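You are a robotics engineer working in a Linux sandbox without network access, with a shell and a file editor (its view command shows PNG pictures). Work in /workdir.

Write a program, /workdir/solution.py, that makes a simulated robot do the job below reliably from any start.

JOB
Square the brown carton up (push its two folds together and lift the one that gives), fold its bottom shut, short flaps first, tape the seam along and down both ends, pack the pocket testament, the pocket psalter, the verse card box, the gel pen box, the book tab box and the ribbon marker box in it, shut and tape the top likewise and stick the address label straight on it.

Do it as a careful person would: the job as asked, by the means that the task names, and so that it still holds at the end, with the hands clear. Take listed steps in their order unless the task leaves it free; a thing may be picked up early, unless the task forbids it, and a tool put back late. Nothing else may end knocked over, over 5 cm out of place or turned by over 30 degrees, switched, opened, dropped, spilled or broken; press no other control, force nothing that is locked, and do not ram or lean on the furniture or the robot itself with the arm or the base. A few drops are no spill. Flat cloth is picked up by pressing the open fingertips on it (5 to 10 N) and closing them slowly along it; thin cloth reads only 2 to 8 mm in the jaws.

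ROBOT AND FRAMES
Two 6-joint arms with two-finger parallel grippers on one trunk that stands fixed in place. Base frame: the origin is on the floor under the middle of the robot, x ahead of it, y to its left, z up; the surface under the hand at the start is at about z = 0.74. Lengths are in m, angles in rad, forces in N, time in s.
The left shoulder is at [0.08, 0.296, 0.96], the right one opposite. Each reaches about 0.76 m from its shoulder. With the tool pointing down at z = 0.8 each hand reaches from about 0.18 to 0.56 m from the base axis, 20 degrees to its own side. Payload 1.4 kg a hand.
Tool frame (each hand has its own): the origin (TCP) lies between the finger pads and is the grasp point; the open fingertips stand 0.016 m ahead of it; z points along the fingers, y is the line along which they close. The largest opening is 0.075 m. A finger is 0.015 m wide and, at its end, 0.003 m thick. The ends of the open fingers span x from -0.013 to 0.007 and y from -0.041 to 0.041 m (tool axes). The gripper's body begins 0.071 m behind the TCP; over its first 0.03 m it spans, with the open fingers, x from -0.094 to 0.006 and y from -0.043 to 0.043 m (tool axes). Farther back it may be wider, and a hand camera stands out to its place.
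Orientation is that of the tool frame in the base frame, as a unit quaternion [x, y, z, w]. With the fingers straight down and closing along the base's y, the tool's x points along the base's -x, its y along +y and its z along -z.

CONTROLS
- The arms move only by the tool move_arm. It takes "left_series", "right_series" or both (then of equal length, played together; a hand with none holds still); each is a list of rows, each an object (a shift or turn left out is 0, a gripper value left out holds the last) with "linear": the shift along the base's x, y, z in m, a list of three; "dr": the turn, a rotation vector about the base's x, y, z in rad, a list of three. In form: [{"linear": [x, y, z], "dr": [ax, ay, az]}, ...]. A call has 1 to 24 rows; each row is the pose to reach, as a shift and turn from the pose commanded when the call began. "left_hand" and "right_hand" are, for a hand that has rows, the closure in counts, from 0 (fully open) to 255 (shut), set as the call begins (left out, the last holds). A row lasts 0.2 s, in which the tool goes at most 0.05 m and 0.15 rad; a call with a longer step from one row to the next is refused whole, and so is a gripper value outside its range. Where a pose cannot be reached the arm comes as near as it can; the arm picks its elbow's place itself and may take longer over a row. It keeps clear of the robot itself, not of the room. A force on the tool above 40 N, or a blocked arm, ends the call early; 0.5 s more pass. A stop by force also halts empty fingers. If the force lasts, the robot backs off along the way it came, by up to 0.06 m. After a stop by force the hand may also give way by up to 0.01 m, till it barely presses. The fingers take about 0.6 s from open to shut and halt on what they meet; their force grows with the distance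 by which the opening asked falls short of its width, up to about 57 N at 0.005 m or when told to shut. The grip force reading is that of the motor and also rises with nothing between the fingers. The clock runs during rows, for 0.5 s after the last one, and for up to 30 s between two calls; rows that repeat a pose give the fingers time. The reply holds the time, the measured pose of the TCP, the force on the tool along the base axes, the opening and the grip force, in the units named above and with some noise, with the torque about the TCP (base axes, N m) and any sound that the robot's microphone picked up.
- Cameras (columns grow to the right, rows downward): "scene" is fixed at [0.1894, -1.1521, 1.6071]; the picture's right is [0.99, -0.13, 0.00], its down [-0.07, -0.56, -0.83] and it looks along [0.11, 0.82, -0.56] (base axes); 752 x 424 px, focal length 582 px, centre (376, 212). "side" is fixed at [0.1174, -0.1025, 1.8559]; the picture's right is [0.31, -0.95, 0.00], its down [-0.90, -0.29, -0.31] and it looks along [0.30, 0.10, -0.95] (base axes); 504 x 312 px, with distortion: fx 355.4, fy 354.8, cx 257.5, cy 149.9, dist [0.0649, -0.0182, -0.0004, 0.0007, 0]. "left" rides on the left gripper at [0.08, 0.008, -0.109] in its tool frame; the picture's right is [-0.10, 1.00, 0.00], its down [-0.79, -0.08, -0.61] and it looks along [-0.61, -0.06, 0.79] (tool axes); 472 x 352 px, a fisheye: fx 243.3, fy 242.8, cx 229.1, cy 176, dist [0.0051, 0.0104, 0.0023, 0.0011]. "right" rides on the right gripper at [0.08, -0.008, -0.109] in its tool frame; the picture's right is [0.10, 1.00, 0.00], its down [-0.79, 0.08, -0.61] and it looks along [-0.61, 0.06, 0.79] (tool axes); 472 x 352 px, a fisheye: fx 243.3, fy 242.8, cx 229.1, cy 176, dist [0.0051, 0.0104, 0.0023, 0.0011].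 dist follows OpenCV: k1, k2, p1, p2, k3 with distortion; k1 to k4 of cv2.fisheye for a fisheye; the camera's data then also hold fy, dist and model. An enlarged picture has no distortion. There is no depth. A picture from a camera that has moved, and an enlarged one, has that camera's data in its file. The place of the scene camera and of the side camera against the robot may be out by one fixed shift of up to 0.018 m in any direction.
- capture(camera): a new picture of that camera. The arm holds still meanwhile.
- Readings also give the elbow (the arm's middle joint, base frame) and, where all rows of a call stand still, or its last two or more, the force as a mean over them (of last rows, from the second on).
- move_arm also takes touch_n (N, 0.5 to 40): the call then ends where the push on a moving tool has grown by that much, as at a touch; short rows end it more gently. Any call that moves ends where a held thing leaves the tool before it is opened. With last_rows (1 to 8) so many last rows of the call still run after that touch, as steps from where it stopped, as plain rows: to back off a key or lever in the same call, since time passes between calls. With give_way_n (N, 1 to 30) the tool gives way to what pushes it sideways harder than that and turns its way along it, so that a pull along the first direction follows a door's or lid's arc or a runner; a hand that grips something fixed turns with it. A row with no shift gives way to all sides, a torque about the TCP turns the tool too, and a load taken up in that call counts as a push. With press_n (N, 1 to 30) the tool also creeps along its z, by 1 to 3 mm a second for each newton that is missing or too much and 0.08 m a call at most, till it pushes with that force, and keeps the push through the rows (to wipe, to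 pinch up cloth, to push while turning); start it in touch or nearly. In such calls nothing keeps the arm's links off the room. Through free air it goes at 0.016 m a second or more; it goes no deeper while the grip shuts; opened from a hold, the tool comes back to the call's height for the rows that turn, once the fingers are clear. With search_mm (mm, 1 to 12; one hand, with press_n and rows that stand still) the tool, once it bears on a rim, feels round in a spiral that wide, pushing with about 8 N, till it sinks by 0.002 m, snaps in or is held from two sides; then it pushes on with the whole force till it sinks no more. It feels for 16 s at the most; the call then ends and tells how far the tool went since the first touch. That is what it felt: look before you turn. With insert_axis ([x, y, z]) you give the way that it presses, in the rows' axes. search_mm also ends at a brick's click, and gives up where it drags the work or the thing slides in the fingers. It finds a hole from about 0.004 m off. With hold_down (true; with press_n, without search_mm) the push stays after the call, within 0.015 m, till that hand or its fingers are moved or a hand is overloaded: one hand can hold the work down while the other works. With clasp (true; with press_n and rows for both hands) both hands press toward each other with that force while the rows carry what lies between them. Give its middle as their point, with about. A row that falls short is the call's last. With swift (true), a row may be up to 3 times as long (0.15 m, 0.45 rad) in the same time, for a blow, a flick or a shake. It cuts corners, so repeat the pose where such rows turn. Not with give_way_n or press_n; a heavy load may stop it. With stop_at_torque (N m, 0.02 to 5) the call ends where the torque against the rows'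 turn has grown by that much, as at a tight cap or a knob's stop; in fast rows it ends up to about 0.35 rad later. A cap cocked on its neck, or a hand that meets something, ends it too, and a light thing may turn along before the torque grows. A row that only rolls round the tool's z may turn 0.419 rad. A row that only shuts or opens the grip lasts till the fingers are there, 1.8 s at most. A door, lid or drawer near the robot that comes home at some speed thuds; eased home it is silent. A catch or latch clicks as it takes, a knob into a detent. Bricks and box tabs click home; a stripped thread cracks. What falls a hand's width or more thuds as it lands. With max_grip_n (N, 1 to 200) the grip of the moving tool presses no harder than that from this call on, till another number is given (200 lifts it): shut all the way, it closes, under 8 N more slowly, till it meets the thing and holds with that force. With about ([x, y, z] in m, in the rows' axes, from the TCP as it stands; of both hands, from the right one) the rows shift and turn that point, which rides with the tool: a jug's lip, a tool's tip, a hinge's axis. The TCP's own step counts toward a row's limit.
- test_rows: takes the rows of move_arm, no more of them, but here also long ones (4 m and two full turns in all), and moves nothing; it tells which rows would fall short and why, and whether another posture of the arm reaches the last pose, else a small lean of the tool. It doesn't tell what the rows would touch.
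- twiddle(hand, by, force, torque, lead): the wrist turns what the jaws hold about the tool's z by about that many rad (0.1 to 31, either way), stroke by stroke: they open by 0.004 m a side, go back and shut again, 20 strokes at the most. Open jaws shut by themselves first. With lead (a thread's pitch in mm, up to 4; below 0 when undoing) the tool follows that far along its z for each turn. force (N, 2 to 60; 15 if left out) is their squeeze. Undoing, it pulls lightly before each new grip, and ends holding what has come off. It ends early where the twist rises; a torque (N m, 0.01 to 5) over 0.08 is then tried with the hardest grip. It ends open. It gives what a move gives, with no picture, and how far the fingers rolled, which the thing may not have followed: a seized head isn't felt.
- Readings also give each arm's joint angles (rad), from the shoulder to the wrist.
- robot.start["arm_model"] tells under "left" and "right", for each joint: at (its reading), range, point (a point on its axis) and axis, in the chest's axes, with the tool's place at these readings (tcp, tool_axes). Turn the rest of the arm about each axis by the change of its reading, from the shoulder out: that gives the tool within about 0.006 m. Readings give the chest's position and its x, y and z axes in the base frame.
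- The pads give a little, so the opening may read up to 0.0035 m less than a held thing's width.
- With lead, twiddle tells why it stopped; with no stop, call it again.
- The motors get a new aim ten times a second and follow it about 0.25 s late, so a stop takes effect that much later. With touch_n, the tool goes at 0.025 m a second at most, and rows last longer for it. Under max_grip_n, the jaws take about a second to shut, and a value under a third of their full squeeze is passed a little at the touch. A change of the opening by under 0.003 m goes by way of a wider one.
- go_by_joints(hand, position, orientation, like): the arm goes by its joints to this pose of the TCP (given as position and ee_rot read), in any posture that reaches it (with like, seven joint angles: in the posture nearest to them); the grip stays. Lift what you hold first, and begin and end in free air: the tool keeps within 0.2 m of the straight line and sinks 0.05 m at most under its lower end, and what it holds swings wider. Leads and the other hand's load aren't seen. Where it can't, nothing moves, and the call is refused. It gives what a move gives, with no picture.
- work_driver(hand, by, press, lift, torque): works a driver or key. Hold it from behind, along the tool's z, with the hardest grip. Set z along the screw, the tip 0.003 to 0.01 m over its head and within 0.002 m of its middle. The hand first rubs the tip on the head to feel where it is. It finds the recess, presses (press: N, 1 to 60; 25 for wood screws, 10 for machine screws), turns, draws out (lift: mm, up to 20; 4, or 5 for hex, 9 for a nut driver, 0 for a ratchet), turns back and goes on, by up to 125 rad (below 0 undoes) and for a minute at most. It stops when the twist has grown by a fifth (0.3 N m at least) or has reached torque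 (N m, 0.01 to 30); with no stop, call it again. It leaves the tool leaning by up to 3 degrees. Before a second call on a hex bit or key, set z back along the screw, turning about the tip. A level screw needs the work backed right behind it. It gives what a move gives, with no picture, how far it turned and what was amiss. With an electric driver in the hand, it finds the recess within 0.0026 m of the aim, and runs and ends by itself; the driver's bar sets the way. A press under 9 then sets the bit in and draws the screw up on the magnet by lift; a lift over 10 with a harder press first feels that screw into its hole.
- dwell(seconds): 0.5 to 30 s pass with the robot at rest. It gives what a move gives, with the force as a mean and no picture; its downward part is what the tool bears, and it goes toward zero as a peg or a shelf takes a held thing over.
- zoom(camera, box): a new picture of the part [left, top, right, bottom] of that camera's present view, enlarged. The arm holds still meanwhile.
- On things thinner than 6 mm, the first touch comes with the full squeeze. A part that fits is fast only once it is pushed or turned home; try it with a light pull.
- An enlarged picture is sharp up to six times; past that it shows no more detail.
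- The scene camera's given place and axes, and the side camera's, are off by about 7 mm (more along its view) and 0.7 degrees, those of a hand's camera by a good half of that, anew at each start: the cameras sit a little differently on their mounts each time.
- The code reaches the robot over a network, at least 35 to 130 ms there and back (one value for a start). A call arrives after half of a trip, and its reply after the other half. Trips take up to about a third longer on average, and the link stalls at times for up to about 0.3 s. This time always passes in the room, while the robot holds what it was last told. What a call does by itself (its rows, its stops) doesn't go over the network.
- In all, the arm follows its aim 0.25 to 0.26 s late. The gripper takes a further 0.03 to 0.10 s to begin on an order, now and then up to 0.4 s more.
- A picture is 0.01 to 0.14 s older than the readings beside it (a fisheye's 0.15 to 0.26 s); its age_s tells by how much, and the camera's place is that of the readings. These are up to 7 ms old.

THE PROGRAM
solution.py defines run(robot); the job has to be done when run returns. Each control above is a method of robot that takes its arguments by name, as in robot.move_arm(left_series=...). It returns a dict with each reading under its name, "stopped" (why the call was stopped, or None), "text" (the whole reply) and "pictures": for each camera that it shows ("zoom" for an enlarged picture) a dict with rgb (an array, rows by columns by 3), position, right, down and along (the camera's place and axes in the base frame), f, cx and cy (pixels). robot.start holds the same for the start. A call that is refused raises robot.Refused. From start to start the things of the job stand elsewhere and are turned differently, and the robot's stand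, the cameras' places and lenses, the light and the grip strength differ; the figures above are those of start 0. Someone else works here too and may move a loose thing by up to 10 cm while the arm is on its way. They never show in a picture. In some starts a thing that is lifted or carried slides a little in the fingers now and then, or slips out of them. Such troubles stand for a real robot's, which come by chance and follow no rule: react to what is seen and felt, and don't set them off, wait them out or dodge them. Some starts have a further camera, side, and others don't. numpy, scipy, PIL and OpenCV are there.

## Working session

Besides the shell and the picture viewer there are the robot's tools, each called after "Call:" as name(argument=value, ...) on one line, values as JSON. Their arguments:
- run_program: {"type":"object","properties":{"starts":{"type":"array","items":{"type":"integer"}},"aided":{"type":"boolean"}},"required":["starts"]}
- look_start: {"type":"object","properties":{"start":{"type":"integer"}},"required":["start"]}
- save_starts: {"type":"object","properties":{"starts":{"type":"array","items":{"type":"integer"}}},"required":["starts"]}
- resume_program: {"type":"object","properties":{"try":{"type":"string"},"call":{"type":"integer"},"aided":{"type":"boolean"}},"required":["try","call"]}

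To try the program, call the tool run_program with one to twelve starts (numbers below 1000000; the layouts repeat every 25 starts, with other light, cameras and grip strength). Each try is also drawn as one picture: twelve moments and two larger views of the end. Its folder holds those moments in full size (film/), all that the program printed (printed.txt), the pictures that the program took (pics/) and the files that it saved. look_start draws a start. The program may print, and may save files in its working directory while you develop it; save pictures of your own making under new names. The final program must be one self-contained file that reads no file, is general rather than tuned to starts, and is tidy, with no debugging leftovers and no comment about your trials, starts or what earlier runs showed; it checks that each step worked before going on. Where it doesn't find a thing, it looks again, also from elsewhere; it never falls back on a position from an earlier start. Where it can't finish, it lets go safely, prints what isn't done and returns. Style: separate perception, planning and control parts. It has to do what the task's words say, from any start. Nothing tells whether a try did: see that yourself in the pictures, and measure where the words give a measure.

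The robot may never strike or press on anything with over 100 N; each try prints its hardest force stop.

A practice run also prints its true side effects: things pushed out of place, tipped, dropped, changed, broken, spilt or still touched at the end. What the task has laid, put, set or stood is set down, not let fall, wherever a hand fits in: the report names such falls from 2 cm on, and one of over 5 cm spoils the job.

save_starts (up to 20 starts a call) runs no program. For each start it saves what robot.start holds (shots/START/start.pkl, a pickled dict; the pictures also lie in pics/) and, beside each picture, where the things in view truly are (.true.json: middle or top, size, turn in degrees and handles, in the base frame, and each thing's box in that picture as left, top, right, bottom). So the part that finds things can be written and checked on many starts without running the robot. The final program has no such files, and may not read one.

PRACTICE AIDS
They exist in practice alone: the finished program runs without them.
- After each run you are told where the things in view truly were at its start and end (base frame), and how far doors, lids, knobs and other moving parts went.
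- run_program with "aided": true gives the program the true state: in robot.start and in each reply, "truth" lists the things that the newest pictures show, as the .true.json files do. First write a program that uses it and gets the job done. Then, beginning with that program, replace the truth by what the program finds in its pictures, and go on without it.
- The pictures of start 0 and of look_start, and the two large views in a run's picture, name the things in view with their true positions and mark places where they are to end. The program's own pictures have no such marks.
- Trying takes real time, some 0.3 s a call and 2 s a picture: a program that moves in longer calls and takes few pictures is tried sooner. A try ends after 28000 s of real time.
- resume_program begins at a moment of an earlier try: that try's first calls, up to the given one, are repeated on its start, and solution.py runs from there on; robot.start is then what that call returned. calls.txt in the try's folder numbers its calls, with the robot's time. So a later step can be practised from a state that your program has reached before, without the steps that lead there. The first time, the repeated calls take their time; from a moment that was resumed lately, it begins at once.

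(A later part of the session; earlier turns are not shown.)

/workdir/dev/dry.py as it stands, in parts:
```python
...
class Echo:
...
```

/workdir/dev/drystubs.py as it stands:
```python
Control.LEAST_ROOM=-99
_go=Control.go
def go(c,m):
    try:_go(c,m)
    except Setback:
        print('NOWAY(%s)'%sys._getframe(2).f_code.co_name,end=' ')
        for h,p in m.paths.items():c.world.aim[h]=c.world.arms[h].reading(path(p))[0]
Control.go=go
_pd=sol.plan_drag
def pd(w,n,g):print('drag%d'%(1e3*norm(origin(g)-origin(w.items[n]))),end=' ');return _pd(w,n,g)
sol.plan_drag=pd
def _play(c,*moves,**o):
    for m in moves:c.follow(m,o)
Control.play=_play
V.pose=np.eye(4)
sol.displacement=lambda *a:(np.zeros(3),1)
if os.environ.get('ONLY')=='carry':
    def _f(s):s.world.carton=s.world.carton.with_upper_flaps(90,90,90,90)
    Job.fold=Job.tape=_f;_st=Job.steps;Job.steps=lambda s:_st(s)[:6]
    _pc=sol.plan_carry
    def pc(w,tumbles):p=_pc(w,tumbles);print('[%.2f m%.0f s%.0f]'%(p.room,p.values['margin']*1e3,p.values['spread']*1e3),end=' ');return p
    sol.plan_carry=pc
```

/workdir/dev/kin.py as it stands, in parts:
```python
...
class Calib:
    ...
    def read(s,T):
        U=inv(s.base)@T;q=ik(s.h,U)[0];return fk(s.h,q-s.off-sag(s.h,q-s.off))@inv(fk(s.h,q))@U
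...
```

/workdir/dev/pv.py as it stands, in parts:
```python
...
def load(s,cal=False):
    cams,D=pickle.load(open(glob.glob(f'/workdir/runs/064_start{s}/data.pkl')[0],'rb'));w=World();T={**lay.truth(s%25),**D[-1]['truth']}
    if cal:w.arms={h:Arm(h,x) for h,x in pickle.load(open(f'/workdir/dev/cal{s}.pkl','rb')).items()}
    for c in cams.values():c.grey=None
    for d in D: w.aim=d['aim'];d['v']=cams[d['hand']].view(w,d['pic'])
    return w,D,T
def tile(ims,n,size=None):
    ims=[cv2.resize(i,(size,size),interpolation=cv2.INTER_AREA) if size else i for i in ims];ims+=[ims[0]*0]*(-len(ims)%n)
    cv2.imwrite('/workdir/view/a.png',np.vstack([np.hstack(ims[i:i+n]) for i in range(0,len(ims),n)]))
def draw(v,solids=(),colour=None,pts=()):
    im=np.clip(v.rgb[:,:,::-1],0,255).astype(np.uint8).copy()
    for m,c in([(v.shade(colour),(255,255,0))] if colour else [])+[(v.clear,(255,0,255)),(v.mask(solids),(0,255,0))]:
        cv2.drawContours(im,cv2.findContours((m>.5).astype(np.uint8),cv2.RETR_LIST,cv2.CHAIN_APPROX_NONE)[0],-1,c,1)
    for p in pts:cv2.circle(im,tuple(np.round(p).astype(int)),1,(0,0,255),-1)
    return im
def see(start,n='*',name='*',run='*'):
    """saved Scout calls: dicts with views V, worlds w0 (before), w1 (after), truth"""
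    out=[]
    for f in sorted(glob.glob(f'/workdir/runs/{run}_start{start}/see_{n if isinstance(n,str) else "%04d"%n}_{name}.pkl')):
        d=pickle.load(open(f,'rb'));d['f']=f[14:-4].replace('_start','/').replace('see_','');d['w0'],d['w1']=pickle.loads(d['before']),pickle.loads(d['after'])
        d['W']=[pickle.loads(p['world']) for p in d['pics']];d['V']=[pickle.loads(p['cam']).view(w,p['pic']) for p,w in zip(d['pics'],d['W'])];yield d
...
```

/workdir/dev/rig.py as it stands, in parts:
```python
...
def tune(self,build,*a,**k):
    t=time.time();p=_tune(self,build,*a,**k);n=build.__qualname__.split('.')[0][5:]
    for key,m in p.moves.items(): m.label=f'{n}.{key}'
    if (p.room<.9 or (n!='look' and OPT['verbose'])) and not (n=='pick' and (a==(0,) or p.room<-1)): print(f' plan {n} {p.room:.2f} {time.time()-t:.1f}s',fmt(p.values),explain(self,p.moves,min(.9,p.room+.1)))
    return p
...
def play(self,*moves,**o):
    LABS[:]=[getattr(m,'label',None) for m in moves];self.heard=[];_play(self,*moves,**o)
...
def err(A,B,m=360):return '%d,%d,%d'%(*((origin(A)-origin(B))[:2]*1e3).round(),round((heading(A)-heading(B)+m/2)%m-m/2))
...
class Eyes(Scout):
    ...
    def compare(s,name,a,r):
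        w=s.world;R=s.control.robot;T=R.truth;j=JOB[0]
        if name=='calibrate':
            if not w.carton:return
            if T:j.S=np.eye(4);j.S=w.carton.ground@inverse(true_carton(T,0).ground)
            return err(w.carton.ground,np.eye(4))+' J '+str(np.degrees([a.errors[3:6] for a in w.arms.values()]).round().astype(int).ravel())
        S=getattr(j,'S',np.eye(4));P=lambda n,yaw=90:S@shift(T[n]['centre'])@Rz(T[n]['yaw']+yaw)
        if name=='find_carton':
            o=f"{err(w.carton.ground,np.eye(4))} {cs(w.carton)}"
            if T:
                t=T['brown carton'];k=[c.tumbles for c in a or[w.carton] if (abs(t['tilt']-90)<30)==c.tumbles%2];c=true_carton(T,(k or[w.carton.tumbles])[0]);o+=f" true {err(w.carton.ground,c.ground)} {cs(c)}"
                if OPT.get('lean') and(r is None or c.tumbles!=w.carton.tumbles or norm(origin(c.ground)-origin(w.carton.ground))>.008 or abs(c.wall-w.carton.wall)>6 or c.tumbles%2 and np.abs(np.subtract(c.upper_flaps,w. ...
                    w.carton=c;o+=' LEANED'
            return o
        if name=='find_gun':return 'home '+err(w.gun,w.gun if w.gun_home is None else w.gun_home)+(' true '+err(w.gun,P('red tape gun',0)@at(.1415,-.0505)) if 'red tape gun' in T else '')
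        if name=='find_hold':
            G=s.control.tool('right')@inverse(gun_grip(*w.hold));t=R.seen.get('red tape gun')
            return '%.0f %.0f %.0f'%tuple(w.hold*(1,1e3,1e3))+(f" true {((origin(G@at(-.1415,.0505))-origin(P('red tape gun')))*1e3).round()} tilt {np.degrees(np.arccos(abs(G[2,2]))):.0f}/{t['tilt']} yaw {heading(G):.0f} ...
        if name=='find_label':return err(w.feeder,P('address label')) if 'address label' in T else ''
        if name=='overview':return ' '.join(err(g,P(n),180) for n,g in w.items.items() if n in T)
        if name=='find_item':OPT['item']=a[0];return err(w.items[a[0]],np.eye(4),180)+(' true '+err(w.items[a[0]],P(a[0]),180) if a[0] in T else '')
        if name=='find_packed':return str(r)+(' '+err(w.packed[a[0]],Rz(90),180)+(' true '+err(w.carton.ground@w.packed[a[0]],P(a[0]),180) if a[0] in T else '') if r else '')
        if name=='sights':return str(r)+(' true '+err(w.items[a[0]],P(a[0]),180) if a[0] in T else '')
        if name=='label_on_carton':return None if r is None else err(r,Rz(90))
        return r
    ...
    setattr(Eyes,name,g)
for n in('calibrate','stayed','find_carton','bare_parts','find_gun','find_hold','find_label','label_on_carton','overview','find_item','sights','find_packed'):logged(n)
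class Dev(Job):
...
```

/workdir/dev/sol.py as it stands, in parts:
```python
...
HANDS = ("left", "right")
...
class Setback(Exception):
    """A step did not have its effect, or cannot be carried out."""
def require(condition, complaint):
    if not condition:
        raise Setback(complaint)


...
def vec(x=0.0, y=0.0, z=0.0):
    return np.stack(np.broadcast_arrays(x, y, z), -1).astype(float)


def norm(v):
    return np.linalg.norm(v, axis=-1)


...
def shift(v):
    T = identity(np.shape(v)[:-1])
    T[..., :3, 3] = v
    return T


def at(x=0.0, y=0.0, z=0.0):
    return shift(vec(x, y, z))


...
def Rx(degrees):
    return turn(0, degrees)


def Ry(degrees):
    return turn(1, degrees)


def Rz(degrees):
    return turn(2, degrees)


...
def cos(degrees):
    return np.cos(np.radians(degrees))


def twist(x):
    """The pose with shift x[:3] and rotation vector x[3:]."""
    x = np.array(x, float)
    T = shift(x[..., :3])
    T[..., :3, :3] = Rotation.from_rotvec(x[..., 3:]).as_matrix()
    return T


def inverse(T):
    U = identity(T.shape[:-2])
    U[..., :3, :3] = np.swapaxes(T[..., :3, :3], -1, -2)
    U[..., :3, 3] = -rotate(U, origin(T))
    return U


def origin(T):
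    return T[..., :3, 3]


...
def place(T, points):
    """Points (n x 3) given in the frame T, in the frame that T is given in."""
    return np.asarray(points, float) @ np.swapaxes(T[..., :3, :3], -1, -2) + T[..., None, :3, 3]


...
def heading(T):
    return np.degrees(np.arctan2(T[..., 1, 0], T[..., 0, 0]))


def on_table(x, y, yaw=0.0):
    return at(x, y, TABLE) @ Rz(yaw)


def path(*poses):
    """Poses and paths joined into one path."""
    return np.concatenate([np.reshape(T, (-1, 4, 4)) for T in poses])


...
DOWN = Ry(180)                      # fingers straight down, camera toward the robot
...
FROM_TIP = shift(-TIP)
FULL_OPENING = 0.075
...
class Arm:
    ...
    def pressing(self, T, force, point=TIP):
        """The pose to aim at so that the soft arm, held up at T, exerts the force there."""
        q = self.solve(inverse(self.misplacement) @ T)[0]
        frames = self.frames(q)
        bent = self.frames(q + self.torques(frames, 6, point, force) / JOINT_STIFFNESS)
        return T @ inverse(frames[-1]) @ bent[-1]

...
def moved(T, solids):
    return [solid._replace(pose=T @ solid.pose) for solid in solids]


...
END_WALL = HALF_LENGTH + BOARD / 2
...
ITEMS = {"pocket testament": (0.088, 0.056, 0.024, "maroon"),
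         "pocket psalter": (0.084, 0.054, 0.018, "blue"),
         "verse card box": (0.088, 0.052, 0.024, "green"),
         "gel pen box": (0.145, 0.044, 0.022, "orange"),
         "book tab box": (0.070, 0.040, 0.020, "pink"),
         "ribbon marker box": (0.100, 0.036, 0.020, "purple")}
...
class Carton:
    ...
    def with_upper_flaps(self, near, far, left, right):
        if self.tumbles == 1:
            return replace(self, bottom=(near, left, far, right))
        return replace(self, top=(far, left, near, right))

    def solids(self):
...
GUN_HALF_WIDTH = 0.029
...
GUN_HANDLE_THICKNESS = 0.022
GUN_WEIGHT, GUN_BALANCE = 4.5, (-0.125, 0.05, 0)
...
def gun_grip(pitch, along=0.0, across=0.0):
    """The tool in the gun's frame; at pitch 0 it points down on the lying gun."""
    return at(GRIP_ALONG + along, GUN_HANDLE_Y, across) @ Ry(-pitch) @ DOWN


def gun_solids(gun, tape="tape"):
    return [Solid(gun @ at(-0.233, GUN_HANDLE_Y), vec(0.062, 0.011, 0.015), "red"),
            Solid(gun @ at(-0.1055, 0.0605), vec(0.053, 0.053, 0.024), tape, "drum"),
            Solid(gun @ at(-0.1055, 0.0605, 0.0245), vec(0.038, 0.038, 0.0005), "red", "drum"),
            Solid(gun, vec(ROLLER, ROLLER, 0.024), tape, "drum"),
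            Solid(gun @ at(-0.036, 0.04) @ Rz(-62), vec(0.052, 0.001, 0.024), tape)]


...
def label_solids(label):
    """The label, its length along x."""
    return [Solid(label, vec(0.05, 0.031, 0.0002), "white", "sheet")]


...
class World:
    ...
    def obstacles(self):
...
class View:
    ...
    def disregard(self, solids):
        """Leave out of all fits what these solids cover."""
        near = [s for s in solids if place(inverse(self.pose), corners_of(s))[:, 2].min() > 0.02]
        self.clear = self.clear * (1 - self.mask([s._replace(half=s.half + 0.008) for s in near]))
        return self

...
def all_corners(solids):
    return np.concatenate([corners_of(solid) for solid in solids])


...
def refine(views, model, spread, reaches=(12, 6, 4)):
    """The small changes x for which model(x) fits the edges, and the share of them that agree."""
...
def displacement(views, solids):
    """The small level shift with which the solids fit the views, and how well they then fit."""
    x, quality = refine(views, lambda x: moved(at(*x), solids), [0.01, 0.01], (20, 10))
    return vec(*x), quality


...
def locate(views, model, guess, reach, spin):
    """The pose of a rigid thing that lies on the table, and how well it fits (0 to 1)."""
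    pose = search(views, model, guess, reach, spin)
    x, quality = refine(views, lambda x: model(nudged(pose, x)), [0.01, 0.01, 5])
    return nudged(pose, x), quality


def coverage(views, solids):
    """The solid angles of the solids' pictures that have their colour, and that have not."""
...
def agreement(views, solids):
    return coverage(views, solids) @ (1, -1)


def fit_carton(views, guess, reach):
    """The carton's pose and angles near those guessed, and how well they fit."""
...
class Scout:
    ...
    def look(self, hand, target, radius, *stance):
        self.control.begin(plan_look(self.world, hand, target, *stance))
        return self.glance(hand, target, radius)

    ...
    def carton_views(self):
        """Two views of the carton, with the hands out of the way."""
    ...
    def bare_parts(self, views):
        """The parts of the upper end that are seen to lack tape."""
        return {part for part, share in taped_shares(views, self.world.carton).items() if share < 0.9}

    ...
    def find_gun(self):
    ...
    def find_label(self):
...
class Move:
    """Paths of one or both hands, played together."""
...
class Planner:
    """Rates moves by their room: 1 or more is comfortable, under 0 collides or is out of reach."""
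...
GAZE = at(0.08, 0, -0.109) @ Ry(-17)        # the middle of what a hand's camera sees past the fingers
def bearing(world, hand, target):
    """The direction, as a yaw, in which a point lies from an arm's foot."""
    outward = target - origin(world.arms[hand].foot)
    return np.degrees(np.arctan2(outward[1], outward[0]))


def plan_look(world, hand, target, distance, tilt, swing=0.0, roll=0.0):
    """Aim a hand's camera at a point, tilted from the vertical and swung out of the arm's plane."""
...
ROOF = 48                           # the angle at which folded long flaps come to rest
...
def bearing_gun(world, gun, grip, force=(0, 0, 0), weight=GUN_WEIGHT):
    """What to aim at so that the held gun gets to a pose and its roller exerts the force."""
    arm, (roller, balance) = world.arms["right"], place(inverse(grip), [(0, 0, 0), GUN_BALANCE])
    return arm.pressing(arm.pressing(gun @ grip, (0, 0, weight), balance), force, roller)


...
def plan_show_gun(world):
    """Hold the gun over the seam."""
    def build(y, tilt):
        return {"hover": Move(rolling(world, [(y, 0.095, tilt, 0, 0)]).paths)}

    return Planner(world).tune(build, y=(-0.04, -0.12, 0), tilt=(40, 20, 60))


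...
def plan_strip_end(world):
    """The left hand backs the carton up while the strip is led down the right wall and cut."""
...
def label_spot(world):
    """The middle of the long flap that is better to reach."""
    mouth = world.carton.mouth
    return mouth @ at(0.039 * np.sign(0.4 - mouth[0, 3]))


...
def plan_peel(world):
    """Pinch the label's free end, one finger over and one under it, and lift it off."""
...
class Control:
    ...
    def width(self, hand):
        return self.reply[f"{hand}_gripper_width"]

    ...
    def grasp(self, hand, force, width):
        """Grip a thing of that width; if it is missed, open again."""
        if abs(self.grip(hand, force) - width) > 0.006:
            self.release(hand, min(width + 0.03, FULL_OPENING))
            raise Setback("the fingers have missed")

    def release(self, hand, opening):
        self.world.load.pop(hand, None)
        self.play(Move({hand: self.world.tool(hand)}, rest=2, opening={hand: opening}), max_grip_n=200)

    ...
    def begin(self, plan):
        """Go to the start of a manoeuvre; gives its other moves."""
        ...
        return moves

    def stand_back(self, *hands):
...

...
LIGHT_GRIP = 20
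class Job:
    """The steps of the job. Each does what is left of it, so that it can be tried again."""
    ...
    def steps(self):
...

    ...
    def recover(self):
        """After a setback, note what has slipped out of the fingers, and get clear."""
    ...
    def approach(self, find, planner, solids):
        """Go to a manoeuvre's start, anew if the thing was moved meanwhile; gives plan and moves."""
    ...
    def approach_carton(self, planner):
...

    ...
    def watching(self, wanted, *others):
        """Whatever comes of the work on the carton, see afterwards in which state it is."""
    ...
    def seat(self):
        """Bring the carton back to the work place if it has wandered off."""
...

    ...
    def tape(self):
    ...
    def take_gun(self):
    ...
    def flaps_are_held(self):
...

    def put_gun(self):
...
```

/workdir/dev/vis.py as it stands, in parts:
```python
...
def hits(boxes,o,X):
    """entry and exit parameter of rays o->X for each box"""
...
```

View /workdir/view/a.png

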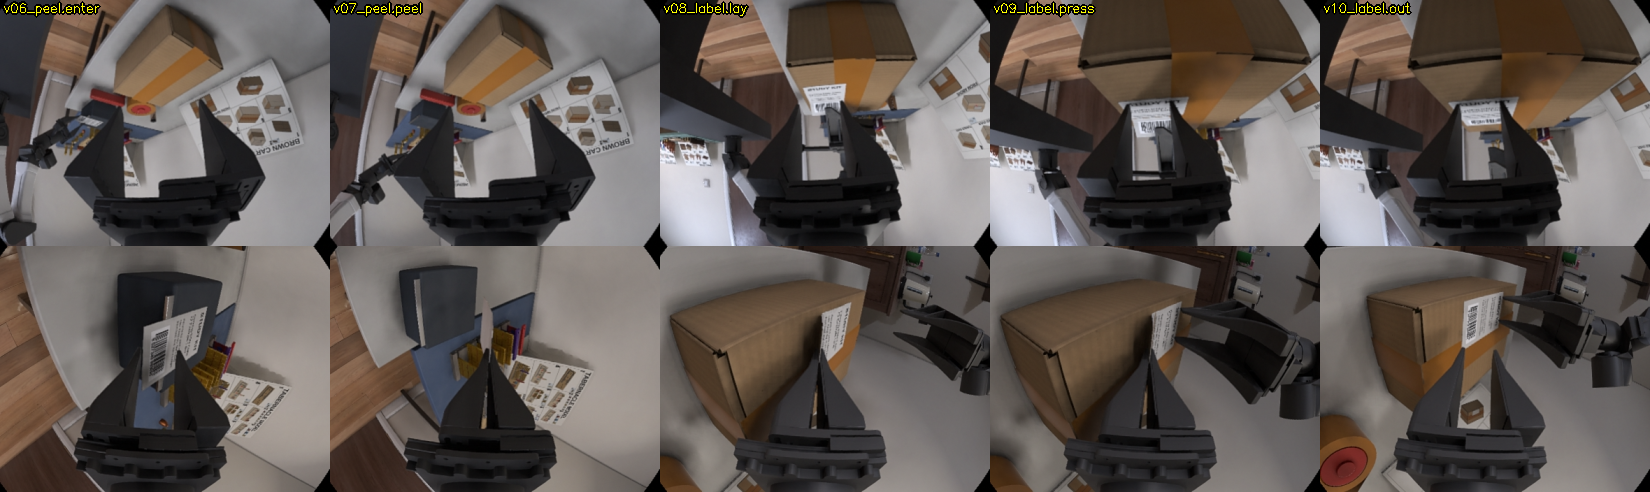

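```bash
cd /workdir && tail -5 runs/078_start307/log.txt | cut -c1-160; tools/ed <<'E'
# ---- standby
cut('50','''    if hand == "right" and world.hold is not None:''','''    return plan_look(world, hand, origin(world.carton.middle)''','''    if hand == "right" and world.hold is not None:
        return plan_show_gun(world, -0.27, 0.03)
''')
sub('50','''GUN_STANDBY = np.array([-0.75, -0.35, -0.35, 0.45, 0.0, 0.0])

''','')
cut('54','def plan_show_gun','def run_out','''def plan_show_gun(world, y=-0.04, z=0.095):
    """Hold the gun over the line of the seam."""
    def build(y, z, tilt):
        return {"hover": Move(rolling(world, [(y, z, tilt, 0, 0)]).paths)}

    return Planner(world).tune(build, y=(y, y - 0.08, y + 0.04), z=(z, z, 0.12), tilt=(40, 20, 60))


''')
sub('54','''def rolling(world''','''def plan_fetch_gun(world):
    """Lift the stray gun as it lies, gripped close to its balance, and lay it flat in its place."""
    near = ("table", "feeder", "carton")

    def tuned(flip):
        def build(pitch, along, yaw):
            grip = gun_grip(pitch, along) @ Rz(flip)
            home = world.gun_home @ shift(GUN_BALANCE) @ Rz(yaw) @ inverse(shift(GUN_BALANCE))
            carried = dict(touch=near, ignore=("gun",))
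            return {"hover": Move({"right": at(z=0.02) @ world.gun @ at(z=0.04) @ grip}, opening={"right": 0.06}),
                    "lower": Move({"right": world.gun @ grip}, 0.01, 1, touch=(*near, "gun")),
                    "lift": Move({"right": bearing_gun(world, at(z=0.06) @ world.gun, grip)}, 0.012, **carried),
                    "over": Move({"right": bearing_gun(world, at(z=0.06) @ home, grip)}, **carried),
                    "land": Move({"right": at(z=0.003) @ home @ grip}, 0.008, 2, **carried)}

        return Planner(world).tune(build, pitch=(15, -35, 45), along=(0.04, 0.02, 0.045), yaw=(0, -50, 50))

    return max(tuned(0), tuned(180), key=lambda plan: min(plan.room, 0.8) - abs(plan.values["yaw"]) / 100)


def rolling(world''')
# ---- label
cut('56','def laying','def plan_peel','''def label_grip(yaw, along=0.0, across=0.0, pitch=0.0):
    """The tool in the frame of the label, whose free end it pinches from above and below."""
    return at(along - 0.03, across) @ Rz(yaw) @ Ry(pitch - 90) @ Rz(-90) @ DOWN @ FROM_TIP


def laying(spot, pinch, back, z):
    """The right hand, with the label sloping down from it to the spot; pinch: the arguments of label_grip."""
    yaw, along, across = pinch
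    slope = spot @ at(0, along - 0.03 - np.asarray(back), z) @ Rx(-32 / cos(yaw)) @ Rz(90)
    return {"right": slope @ label_grip(yaw, 0.03, across)}


''')
cut('56','def plan_peel',None,'''def plan_peel(world):
    """Pinch the label's free end and lift it off the feeder."""
    work = dict(touch=("feeder", "carton"))

    def build(pitch, yaw):
        def pinch(x, z):
            return {"right": world.feeder @ Rz(yaw) @ at(x, 0, z) @ Rz(-yaw) @ label_grip(yaw, pitch=pitch)}

        return {"hover": Move(pinch(-0.04, 0.04), opening={"right": 0.031}),
                "enter": Move(pinch([-0.04, 0], 0), 0.01, 2, **work),
                "peel": Move(pinch([0, 0.01, 0, 0], [0.02, 0.045, 0.08, 0.13]), 0.006, **work),
                "later": Move(laying(label_spot(world), (yaw, 0, 0), [0, 0.055], [0.09, 0.045]), **work)}

    planner = Planner(world)
    plans = (planner.tune(build, pitch=(30, 25, 48), yaw=(0, *yaws)) for yaws in ((-40, 0), (0, 40)))
    return max(plans, key=lambda plan: plan.room)


def on_label(world, spot, lean, forward, along, z, force):
    """The left hand's parted fingertips across the label."""
    tool = spot @ at(0, along, z) @ Rz(forward) @ Rx(-lean) @ Rz(-90) @ DOWN @ FROM_TIP
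    return {"left": world.arms["left"].pressing(tool, vec(z=-np.asarray(force)))}


def plan_label(world, pinch):
    """Lay the label along a long flap, far end first; the left hand pins that end."""
    spot, work = label_spot(world), dict(touch=("carton",))
    lay = partial(laying, spot, pinch)

    def build(lean, forward):
        press = partial(on_label, world, spot, lean, forward)
        return {"hover": Move({**lay(-0.015, 0.09), **press(0.13, 0.06, 0)}, opening={"left": 0.036}),
                "lay": Move(lay([-0.015, -0.005, 0], [0.045, 0.025, 0.005]), 0.007, 1, **work),
                "pin": Move(press(0.036, [0.03, 0.003], [0, 9]), 0.01, 1, **work),
                "open": Move(lay(0, 0.016), rest=3, opening={"right": 0.025}, **work),
                "out": Move(lay([0.045, 0.055, 0.075], [0.025, 0.045, 0.07]), 0.008, **work),
                "free": Move(press(0.036, [0.015, 0.06], 0), 0.015, **work)}

    return Planner(world).tune(build, lean=(45, 30, 60), forward=(0, -10, 30))


def plan_dab(world, label):
    """Press the label on all along its length."""
    places = np.linspace(0.04, -0.04, 5)

    def build(lean, forward):
        press = partial(on_label, world, label @ Rz(-90), lean, forward)
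        dabs = path(*(press(along, [0.018, 0.003, 0.003, 0.018], [0, 10, 10, 0])["left"] for along in places))
        return {"hover": Move(press(places[0], 0.05, 0), opening={"left": 0.036}),
                "dab": Move({"left": dabs}, 0.009, touch=("carton",)),
                "free": Move(press(places[-1], 0.06, 0), touch=("carton",))}

    return Planner(world).tune(build, lean=(45, 30, 60), forward=(0, -10, 30))
''')
sub('42','''def taped_shares''','''def fit_pinch(views, tool, guess):
    """How the tool pinches the label, which may droop, and how well that fits."""
    def model(x):
        return label_solids(tool @ inverse(label_grip(*x)))

    trials = [np.r_[guess, droop] + (yaw, 0, 0, 0) for yaw in range(-30, 31, 3) for droop in (-20, -10, 0, 10)]
    rough = max(trials, key=lambda trial: agreement(views, model(trial)))
    x, quality = refine(views, lambda x: model(rough + x), [5, 0.004, 0.004, 5], (25, 12, 6))
    return (rough + x)[:3], quality


def fit_leaning_gun(views, rough):
    """The pose of a gun that may lean on something, and how well it fits."""
    def pose(x):
        return rough @ shift(GUN_BALANCE) @ twist(x) @ inverse(shift(GUN_BALANCE))

    random, spread = np.random.default_rng(0), np.array([0.02, 0.02, 0.02, 0.3, 0.2, 0.2])
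    best, score = np.zeros(6), -np.inf
    for size in np.geomspace(1.5, 0.1, 500):
        trial = best + size * random.normal(0, spread) * (random.random(6) < 0.5)
        if (result := coverage(views, gun_solids(pose(trial))) @ (1, -0.5)) > score:
            best, score = trial, result
    x, quality = refine(views, lambda x: gun_solids(pose(best + x)), spread / 2)
    return pose(best + x), quality


def taped_shares''')
cut('45','    def find_gun','    def find_hold','''    def find_gun(self):
        world, views = self.world, []
        for stance, spin in zip(self.STANCES, (50, 180, 180)):
            views.append(self.look("right", origin(world.gun @ at(-0.14, 0.05)), stance[0] - 0.06, *stance))
            gun, quality = locate(views, gun_solids, world.gun, 0.15, spin)
            if quality > 0.6:
                world.gun = gun
                return
        gun, quality = fit_leaning_gun(views, gun)
        require(quality > self.FOUND, "the tape gun is not to be seen")
        world.gun = gun

''')
sub('45','''            gun, quality = locate(views, gun_solids, world.gun, 0.15, spin)''','''            lying = on_table(*origin(world.gun)[:2], heading(world.gun)) @ at(z=GUN_HALF_WIDTH)
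            gun, quality = locate(views, gun_solids, lying, 0.15, spin)''')
cut('45','    def label_on_carton','    # ---- the goods ----','''    def find_pinch(self, guess):
        """How the right hand pinches the label, seen against the carton; None if it holds none."""
        world, control, mouth = self.world, self.control, self.world.carton.mouth
        control.go(Move(laying(mouth, guess, -0.03, 0.08)))
        views = [self.sight_along_seam(mouth @ at(0, 0.01, 0.03), 0.17, 0.3, tilt, swing,
                                       label_solids(control.tool("right") @ inverse(label_grip(*guess))))
                 for tilt, swing in ((42, 0), (32, 25))]
        pinch, quality = fit_pinch(views, control.tool("right"), guess)
        return pinch if quality > self.FOUND else None

    def label_on_carton(self):
        """The label's pose on the carton's top, or None."""
        mouth = self.world.carton.mouth
        self.control.stand_back("right")
        for stance in self.STANCES:
            view = self.look("left", origin(mouth), 0.17, *stance)
            label, quality = locate([view], label_solids, mouth @ Rz(90), 0.06, 60)
            if quality > self.FOUND:
                return label
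        return None

''')
cut('45','    def find_hold','        hold, quality = fit_hold','''    def sight_along_seam(self, target, radius, distance, tilt, swing, held):
        """The left hand's view of a thing that is held over the seam, trued by the carton in it."""
        carton, target = self.world.carton, origin(target)
        along_seam = heading(carton.ground) - 90 - bearing(self.world, "left", target)
        view = self.look("left", target, radius, distance, tilt, along_seam + swing)
        view.pose = shift(-displacement([copy(view).disregard(held)], carton.solids())[0]) @ view.pose
        return view

    def find_hold(self):
        """See how the gun sits in the right hand."""
        world, control = self.world, self.control
        control.begin(plan_show_gun(world))
        gun = moved(control.tool("right"), world.load["right"])
        views = [self.sight_along_seam(world.carton.mouth @ at(0, -0.03, 0.07), 0.26, 0.38, tilt, swing, gun)
                 .disregard(world.carton.solids()) for tilt, swing in ((65, 0), (55, -15))]
''')
sub('50','''        return {"hover": Move({hand: gaze @ inverse(GAZE)})}''','''        return {"hover": Move({hand: gaze @ inverse(GAZE)}, opening=opening)}''')
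sub('50','''    facing = shift(target) @ Rz(bearing(world, hand, target))
''','''    facing = shift(target) @ Rz(bearing(world, hand, target))
    opening = {} if hand in world.load else {hand: FULL_OPENING}
''')
# ---- carton search
cut('45','    def carton_views','    def bare_parts','''    def carton_views(self, wide):
        """Two views of the carton, with the hands out of the way; wide ones are taken from above."""
        world, middle = self.world, origin(self.world.carton.middle)
        self.control.stand_back()
        if wide:
            views = [self.look("left", middle, 0.45, 0.42, 25, swing) for swing in (-25, 25)]
        else:
            views = [self.glance("left", middle, 0.3),
                     self.look("left", middle, 0.3, 0.36, 60, -40) if "right" in world.load else
                     self.glance("right", middle, 0.3)]
        others = [s for name, group in world.obstacles().items() if name in ("gun", *world.items) for s in group]
        others += [s for hand, load in world.load.items() for s in moved(world.tool(hand), load)]
        return [view.disregard(others) for view in views]

    def find_carton(self, *states):
        """See where the carton is and in which of the states; gives the views."""
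        states = self.unsettled = states or self.unsettled or [self.world.carton]
        for wide, reaches in ((False, (0.04, 0.14)), (True, (0.04, 0.25))):
            views = self.carton_views(wide)
            for reach in reaches:
                fits = [fit_carton(views, state, reach) for state in states]
                fits += [(replace(carton, bottom=state.bottom, top=state.top), quality)
                         for (carton, quality), state in zip(fits, states)]
                # Brown things behind the carton must not pass for a flap, so misses count more than hits.
                carton, quality = max(fits, key=lambda fit: coverage(views, fit[0].solids()) @ (1, -3))
                if quality > self.FOUND:
                    self.world.carton, self.unsettled = carton, ()
                    return views
        raise Setback("the carton is not to be seen")

''')
sub('45','''for hand in HANDS}

    def glance''','''for hand in HANDS}
        self.unsettled = ()     # the states that the carton may be in, for as long as it is not found

    def glance''')
# ---- control
sub('60','''        self.reply = robot.start
''','''        self.reply = robot.start
        self.sounds = ""
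''')
sub('60','''        trouble = self.reply["stopped"]''','''        self.sounds += "".join(line for line in lines if line.startswith("heard:"))
        trouble = self.reply["stopped"]''')
sub('60','next((l for l in lines if "out of reach" in l), None)','next((line for line in lines if "out of reach" in line), None)')
# ---- job
cut('70','    def steps','    def recover','''    def steps(self):
        goods = [("pack the goods", self.pack)] * len(ITEMS)
        tidy = (self.TIDY, self.return_gun)
        return [("find the things", self.scout.survey), ("square the carton", self.square),
                ("stand it bottom up", partial(self.tumble, 1)), ("fold the bottom", self.fold),
                ("tape the bottom", self.tape), tidy, ("stand it upright", partial(self.tumble, 3)), *goods,
                ("fold the top", self.fold), ("tape the top", self.tape), tidy,
                ("lay the label on", self.lay_label), ("press the label on", self.press_label)]

    def attempt(self, name, step):
        """Whether the step has worked, at once or after some setbacks."""
        for self.setbacks in range(self.TRIES):
            try:
                if self.scout.unsettled:
                    self.scout.find_carton()
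                step()
                return True
            except Setback as setback:
                print(f"{name}: {setback}")
                self.recover()
        return False

''')
sub('70','''    TRIES = 5
''','''    TRIES = 6
    TIDY = "put the tape gun back"      # the one step without which the others can go on
''')
sub('70','''        self.way_back = None            # the moves that lead to where the held thing was taken from
''','''        self.pinch = None               # the arguments of label_grip, while the label is held
        self.way_back = None            # the moves that lead to where the held thing belongs
''')
sub('70','''        for hand in [hand for hand in world.load if control.width(hand) < 0.01]:
            x, y, _ = place(control.tool(hand), all_corners(world.load[hand])).mean(0)
            if hand == "left":
                world.items[self.item], self.item_grip, self.way_back = on_table(x, y), None, None
''','''        for hand in [hand for hand in world.load if control.width(hand) < 0.01 and self.pinch is None]:
            x, y, _ = place(control.tool(hand), all_corners(world.load[hand])).mean(0)
            self.way_back = None
            if hand == "left":
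                world.items[self.item], self.item_grip = on_table(x, y), None
''')
cut('70','    def give_up','    # ---- the carton ----','''    def put_back(self):
        """Set the held thing down where it belongs."""
        over, down = self.way_back
        self.control.go(over)
        self.control.play(down)
        self.control.release(*down.paths, min(self.control.width(*down.paths) + 0.025, FULL_OPENING))
        self.way_back = None
        self.control.play(over)

    def give_up(self):
        """Put down what the hands hold, and take them away."""
        if self.world.hold is not None:
            self.attempt(self.TIDY, self.return_gun)
        if self.way_back:
            self.attempt("set down what is held", lambda: self.way_back and self.put_back())
        if self.world.carton:
            with suppress(Setback):
                self.control.stand_back()

''')
cut('70','    def tape(self)','    def take_gun','''    def tape(self):
        world, scout = self.world, self.scout
        if self.bare and world.hold is None:
            if not self.gun_is_home():
                self.fetch_gun()
            self.seat()
            self.take_gun()
        if "right end" in self.bare or (self.bare and not self.flaps_are_held()):
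            self.lay(plan_tack)
            self.bare.discard("right end")
        if self.bare:
            self.lay(plan_strip)
            self.bare = scout.bare_parts(self.views)
        if not self.bare:
            if world.hold is not None:
                self.put_gun()
            views = scout.find_carton()
            views.append(scout.look("right", origin(world.carton.mouth @ at(y=-END_WALL)), 0.12, 0.3, 58, 42))
            self.bare = scout.bare_parts(views) - {"left end"}
        require(not self.bare, f"no tape is seen on: {', '.join(self.bare)}")

    def gun_is_home(self):
        if self.world.gun is None:
            return False
        offset = inverse(self.world.gun_home @ shift(GUN_BALANCE)) @ self.world.gun @ shift(GUN_BALANCE)
        return norm(origin(offset)) < 0.035 and abs(heading(offset)) < 20 and offset[2, 2] > cos(15)

    def return_gun(self):
        if self.world.hold is not None:
            self.put_gun()
        if not self.gun_is_home():
            self.fetch_gun()
        require(self.gun_is_home(), "the tape gun is not in its place")

    def fetch_gun(self):
        world, control, scout = self.world, self.control, self.scout
        if "right" not in world.load:
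            scout.find_gun()
            if self.gun_is_home():
                return
            _, moves = self.approach(scout.find_gun, plan_fetch_gun, gun_solids(world.gun))
            control.play(moves["lower"])
            control.grasp("right", 200, GUN_HANDLE_THICKNESS)
            world.load["right"], world.gun = gun_solids(inverse(world.tool("right")) @ world.gun), None
            self.way_back = moves["over"], moves["land"]
            control.play(moves["lift"])
        try:
            self.put_back()
        finally:
            world.gun = None if self.way_back else world.gun_home
        scout.find_gun()

''')
cut('70','    def lay(self','    def flaps_are_held','''    def lay(self, planner):
        world, control = self.world, self.control
        self.scout.find_hold()
        control.stand_back("right")
        plan, moves = self.approach_carton(planner)
        states = [world.carton.with_upper_flaps(near, far, 90, 90)
                  for near, far in ((90, 90), (90, 75), (75, 90), (75, 75), (ROOF + 5, ROOF + 5))]
        with self.watching(*states):
            control.play(moves.pop("hold"))
            world.carton, control.sounds = states[0], ""
            control.go(moves["near"])
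            control.play(*moves.values(), plan.moves["hover"])
            require("rip" in control.sounds, "no tape has come off the roll")
            control.play(*control.begin(plan_strip_end(world)).values())
        require(world.hold is not None, "the tape gun has slipped out of the hand")
        require(self.flaps_are_held(), "the tape does not hold the flaps")

''')
sub('70','''        self.scout.find_hold()
        control.stand_back("left")
''','''        with suppress(Setback):
            self.scout.find_hold()
            control.stand_back("left")
''')
cut('70','    def label(self)',None,'''    def lay_label(self):
        world, control, scout = self.world, self.control, self.scout
        if self.pinch is None:
            if self.setbacks and scout.label_on_carton() is not None:
                return
            self.seat()
            self.peel_label()
        pinch = scout.find_pinch(self.pinch)
        if pinch is None:
            scout.find_label()
            self.pinch = self.way_back = None
            control.release("right", FULL_OPENING)
            raise Setback("the label has stayed on its feeder")
        self.pinch, world.load["right"] = pinch, label_solids(inverse(label_grip(*pinch)))
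        lay, pin, *let_go = control.begin(plan_label(world, pinch)).values()
        control.play(lay, pin)
        self.pinch = self.way_back = None
        del world.load["right"]
        control.play(*let_go)

    def peel_label(self):
        world, control, scout = self.world, self.control, self.scout
        scout.find_label()
        plan, moves = self.approach(scout.find_label, plan_peel, label_solids(world.feeder))
        control.play(moves["enter"])
        control.grip("right", LIGHT_GRIP)
        self.pinch = np.array([plan.values["yaw"], 0, 0])
        self.way_back = (Move({"right": at(z=0.1) @ world.tool("right")}), Move({"right": world.tool("right")}, 0.01))
        world.load["right"] = label_solids(inverse(label_grip(*self.pinch)))
        control.play(moves["peel"])

    def press_label(self):
        world, control, scout = self.world, self.control, self.scout
        label = scout.label_on_carton()
        require(label is not None, "the label is not to be seen on the carton")
        control.play(*control.begin(plan_dab(world, label)).values())
        label = scout.label_on_carton()
        scout.find_carton()
        require(label is not None, "the label has not stayed on the carton")
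        require(abs(heading(inverse(world.carton.mouth @ Rz(90)) @ label)) < 8, "the label lies askew")


def run(robot):
    job, undone = Job(robot), []
    for name, step in job.steps():
        if set(undone) - {job.TIDY} or job.world.load or not job.attempt(name, step):
            undone.append(name)
    if not undone:
        print("The carton is packed, taped and labelled.")
        return
    job.give_up()
    print("Not done: " + "; ".join(dict.fromkeys(undone)))
    print("Not packed: " + (", ".join(name for name in ITEMS if name not in job.world.packed) or "nothing"))
''')
E
python3 - <<'E'
p='/workdir/dev/rig.py';s=open(p).read()
s=s.replace("return None if r is None else err(r,Rz(90))","return None if r is None else err(inverse(w.carton.mouth)@r,Rz(90))\n        if name=='find_pinch':return str(a[0][0].round())+' -> '+str(None if r is None else (r*(1,1e3,1e3)).round(1))")
s=s.replace("'find_label','label_on_carton'","'find_label','find_pinch','label_on_carton'")
s=s.replace("if name=='find_gun':return 'home '","if name=='find_gun':return 'tilt %.0f/%s home '%(np.degrees(np.arccos(min(1,w.gun[2,2]))),T.get('red tape gun',{}).get('tilt'))")
open(p,'w').write(s)
E
cat >> dev/drystubs.py <<'E'
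sol.fit_pinch=lambda v,t,g:(g,1)
_rep=Echo.rep
Echo.rep=lambda s,*a:{**_rep(s,*a),'text':'heard: rip'}
def _gbj(s,**k):raise RuntimeError
Echo.go_by_joints=_gbj
E
cat > /tmp/a.py <<'E'
import sys;sys.path.insert(0,'/workdir/dev')
from pv import *
D=list(see(321,'*','find_gun',run='078'))[2:4];V=[d['V'][0] for d in D];t=time.time()
g,q=locate(V,gun_solids,D[0]['w0'].gun,.15,180);print(q)
g,q=fit_leaning_gun(V,g);print(q,time.time()-t,np.degrees(np.arccos(g[2,2])),origin(g@at(-.1415,.0505)),D[0]['truth']['red tape gun'],origin(D[0]['S']))
tile([draw(v,gun_solids(g)) for v in V],2,400)
E
tools/py /tmp/a.py; grep -h "find_gun" runs/078*/log.txt | grep -o "q [0-9. ]*" | sort | awk '{printf $2" "}'; LIM=-0.1 tools/dryall 3 7
```

```text
tape the top: left hand out of reach, approached as far as the arm can: row 1 (row 1: the arm would meet the robot's body; short by 0.013 m and 0.035 rad)
  #801 None r:e[-1  5 -2] F[-3 -2 -8] w=0.0215 ROLL[-43  90  27] t5 d[ 4  5 -2]  | box[0.459, -0.138, 0.799] y-171.0 t0 carton[0.491, -0.075, 0.792] y-81.0 t90
FAIL gave up
 plan show_gun 2.63 0.0s y=-0.04 tilt=40 
  ?813 find_hold 144 7 -1 true [-9. -1.  1.] tilt 90/89 yaw 100/98.0 q 0.75@16 0.78@17 0.04 0s
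0.4181184668989547
0.7348993288590604 0.7448856830596924 35.61267984263817 [ 0.309 -0.243  0.785] {'name': 'red tape gun', 'centre': [0.309, -0.242, 0.785], 'size': [0.307, 0.125, 0.058], 'yaw': -18.0, 'tilt': 34, 'foot_top_z': [0.693, 0.877], 'handles': [[0.216, -0.227, 0.772]]} [-0.002  0.001  0.   ]
0.40 0.53 0.70 0.71 0.72 0.73 0.74 0.74 0.74 0.74 0.76 0.76 0.76 0.76 0.76 0.77 0.77 0.77 0.77 0.78 0.78 0.78 0.79 0.79 0.81 0.82 0.83 0.85 0.89 0.90 0.91 3 [ 0.32  -0.058] ABABAB
7 [0.483 0.02 ] drag35 drag110 ABABAB
```

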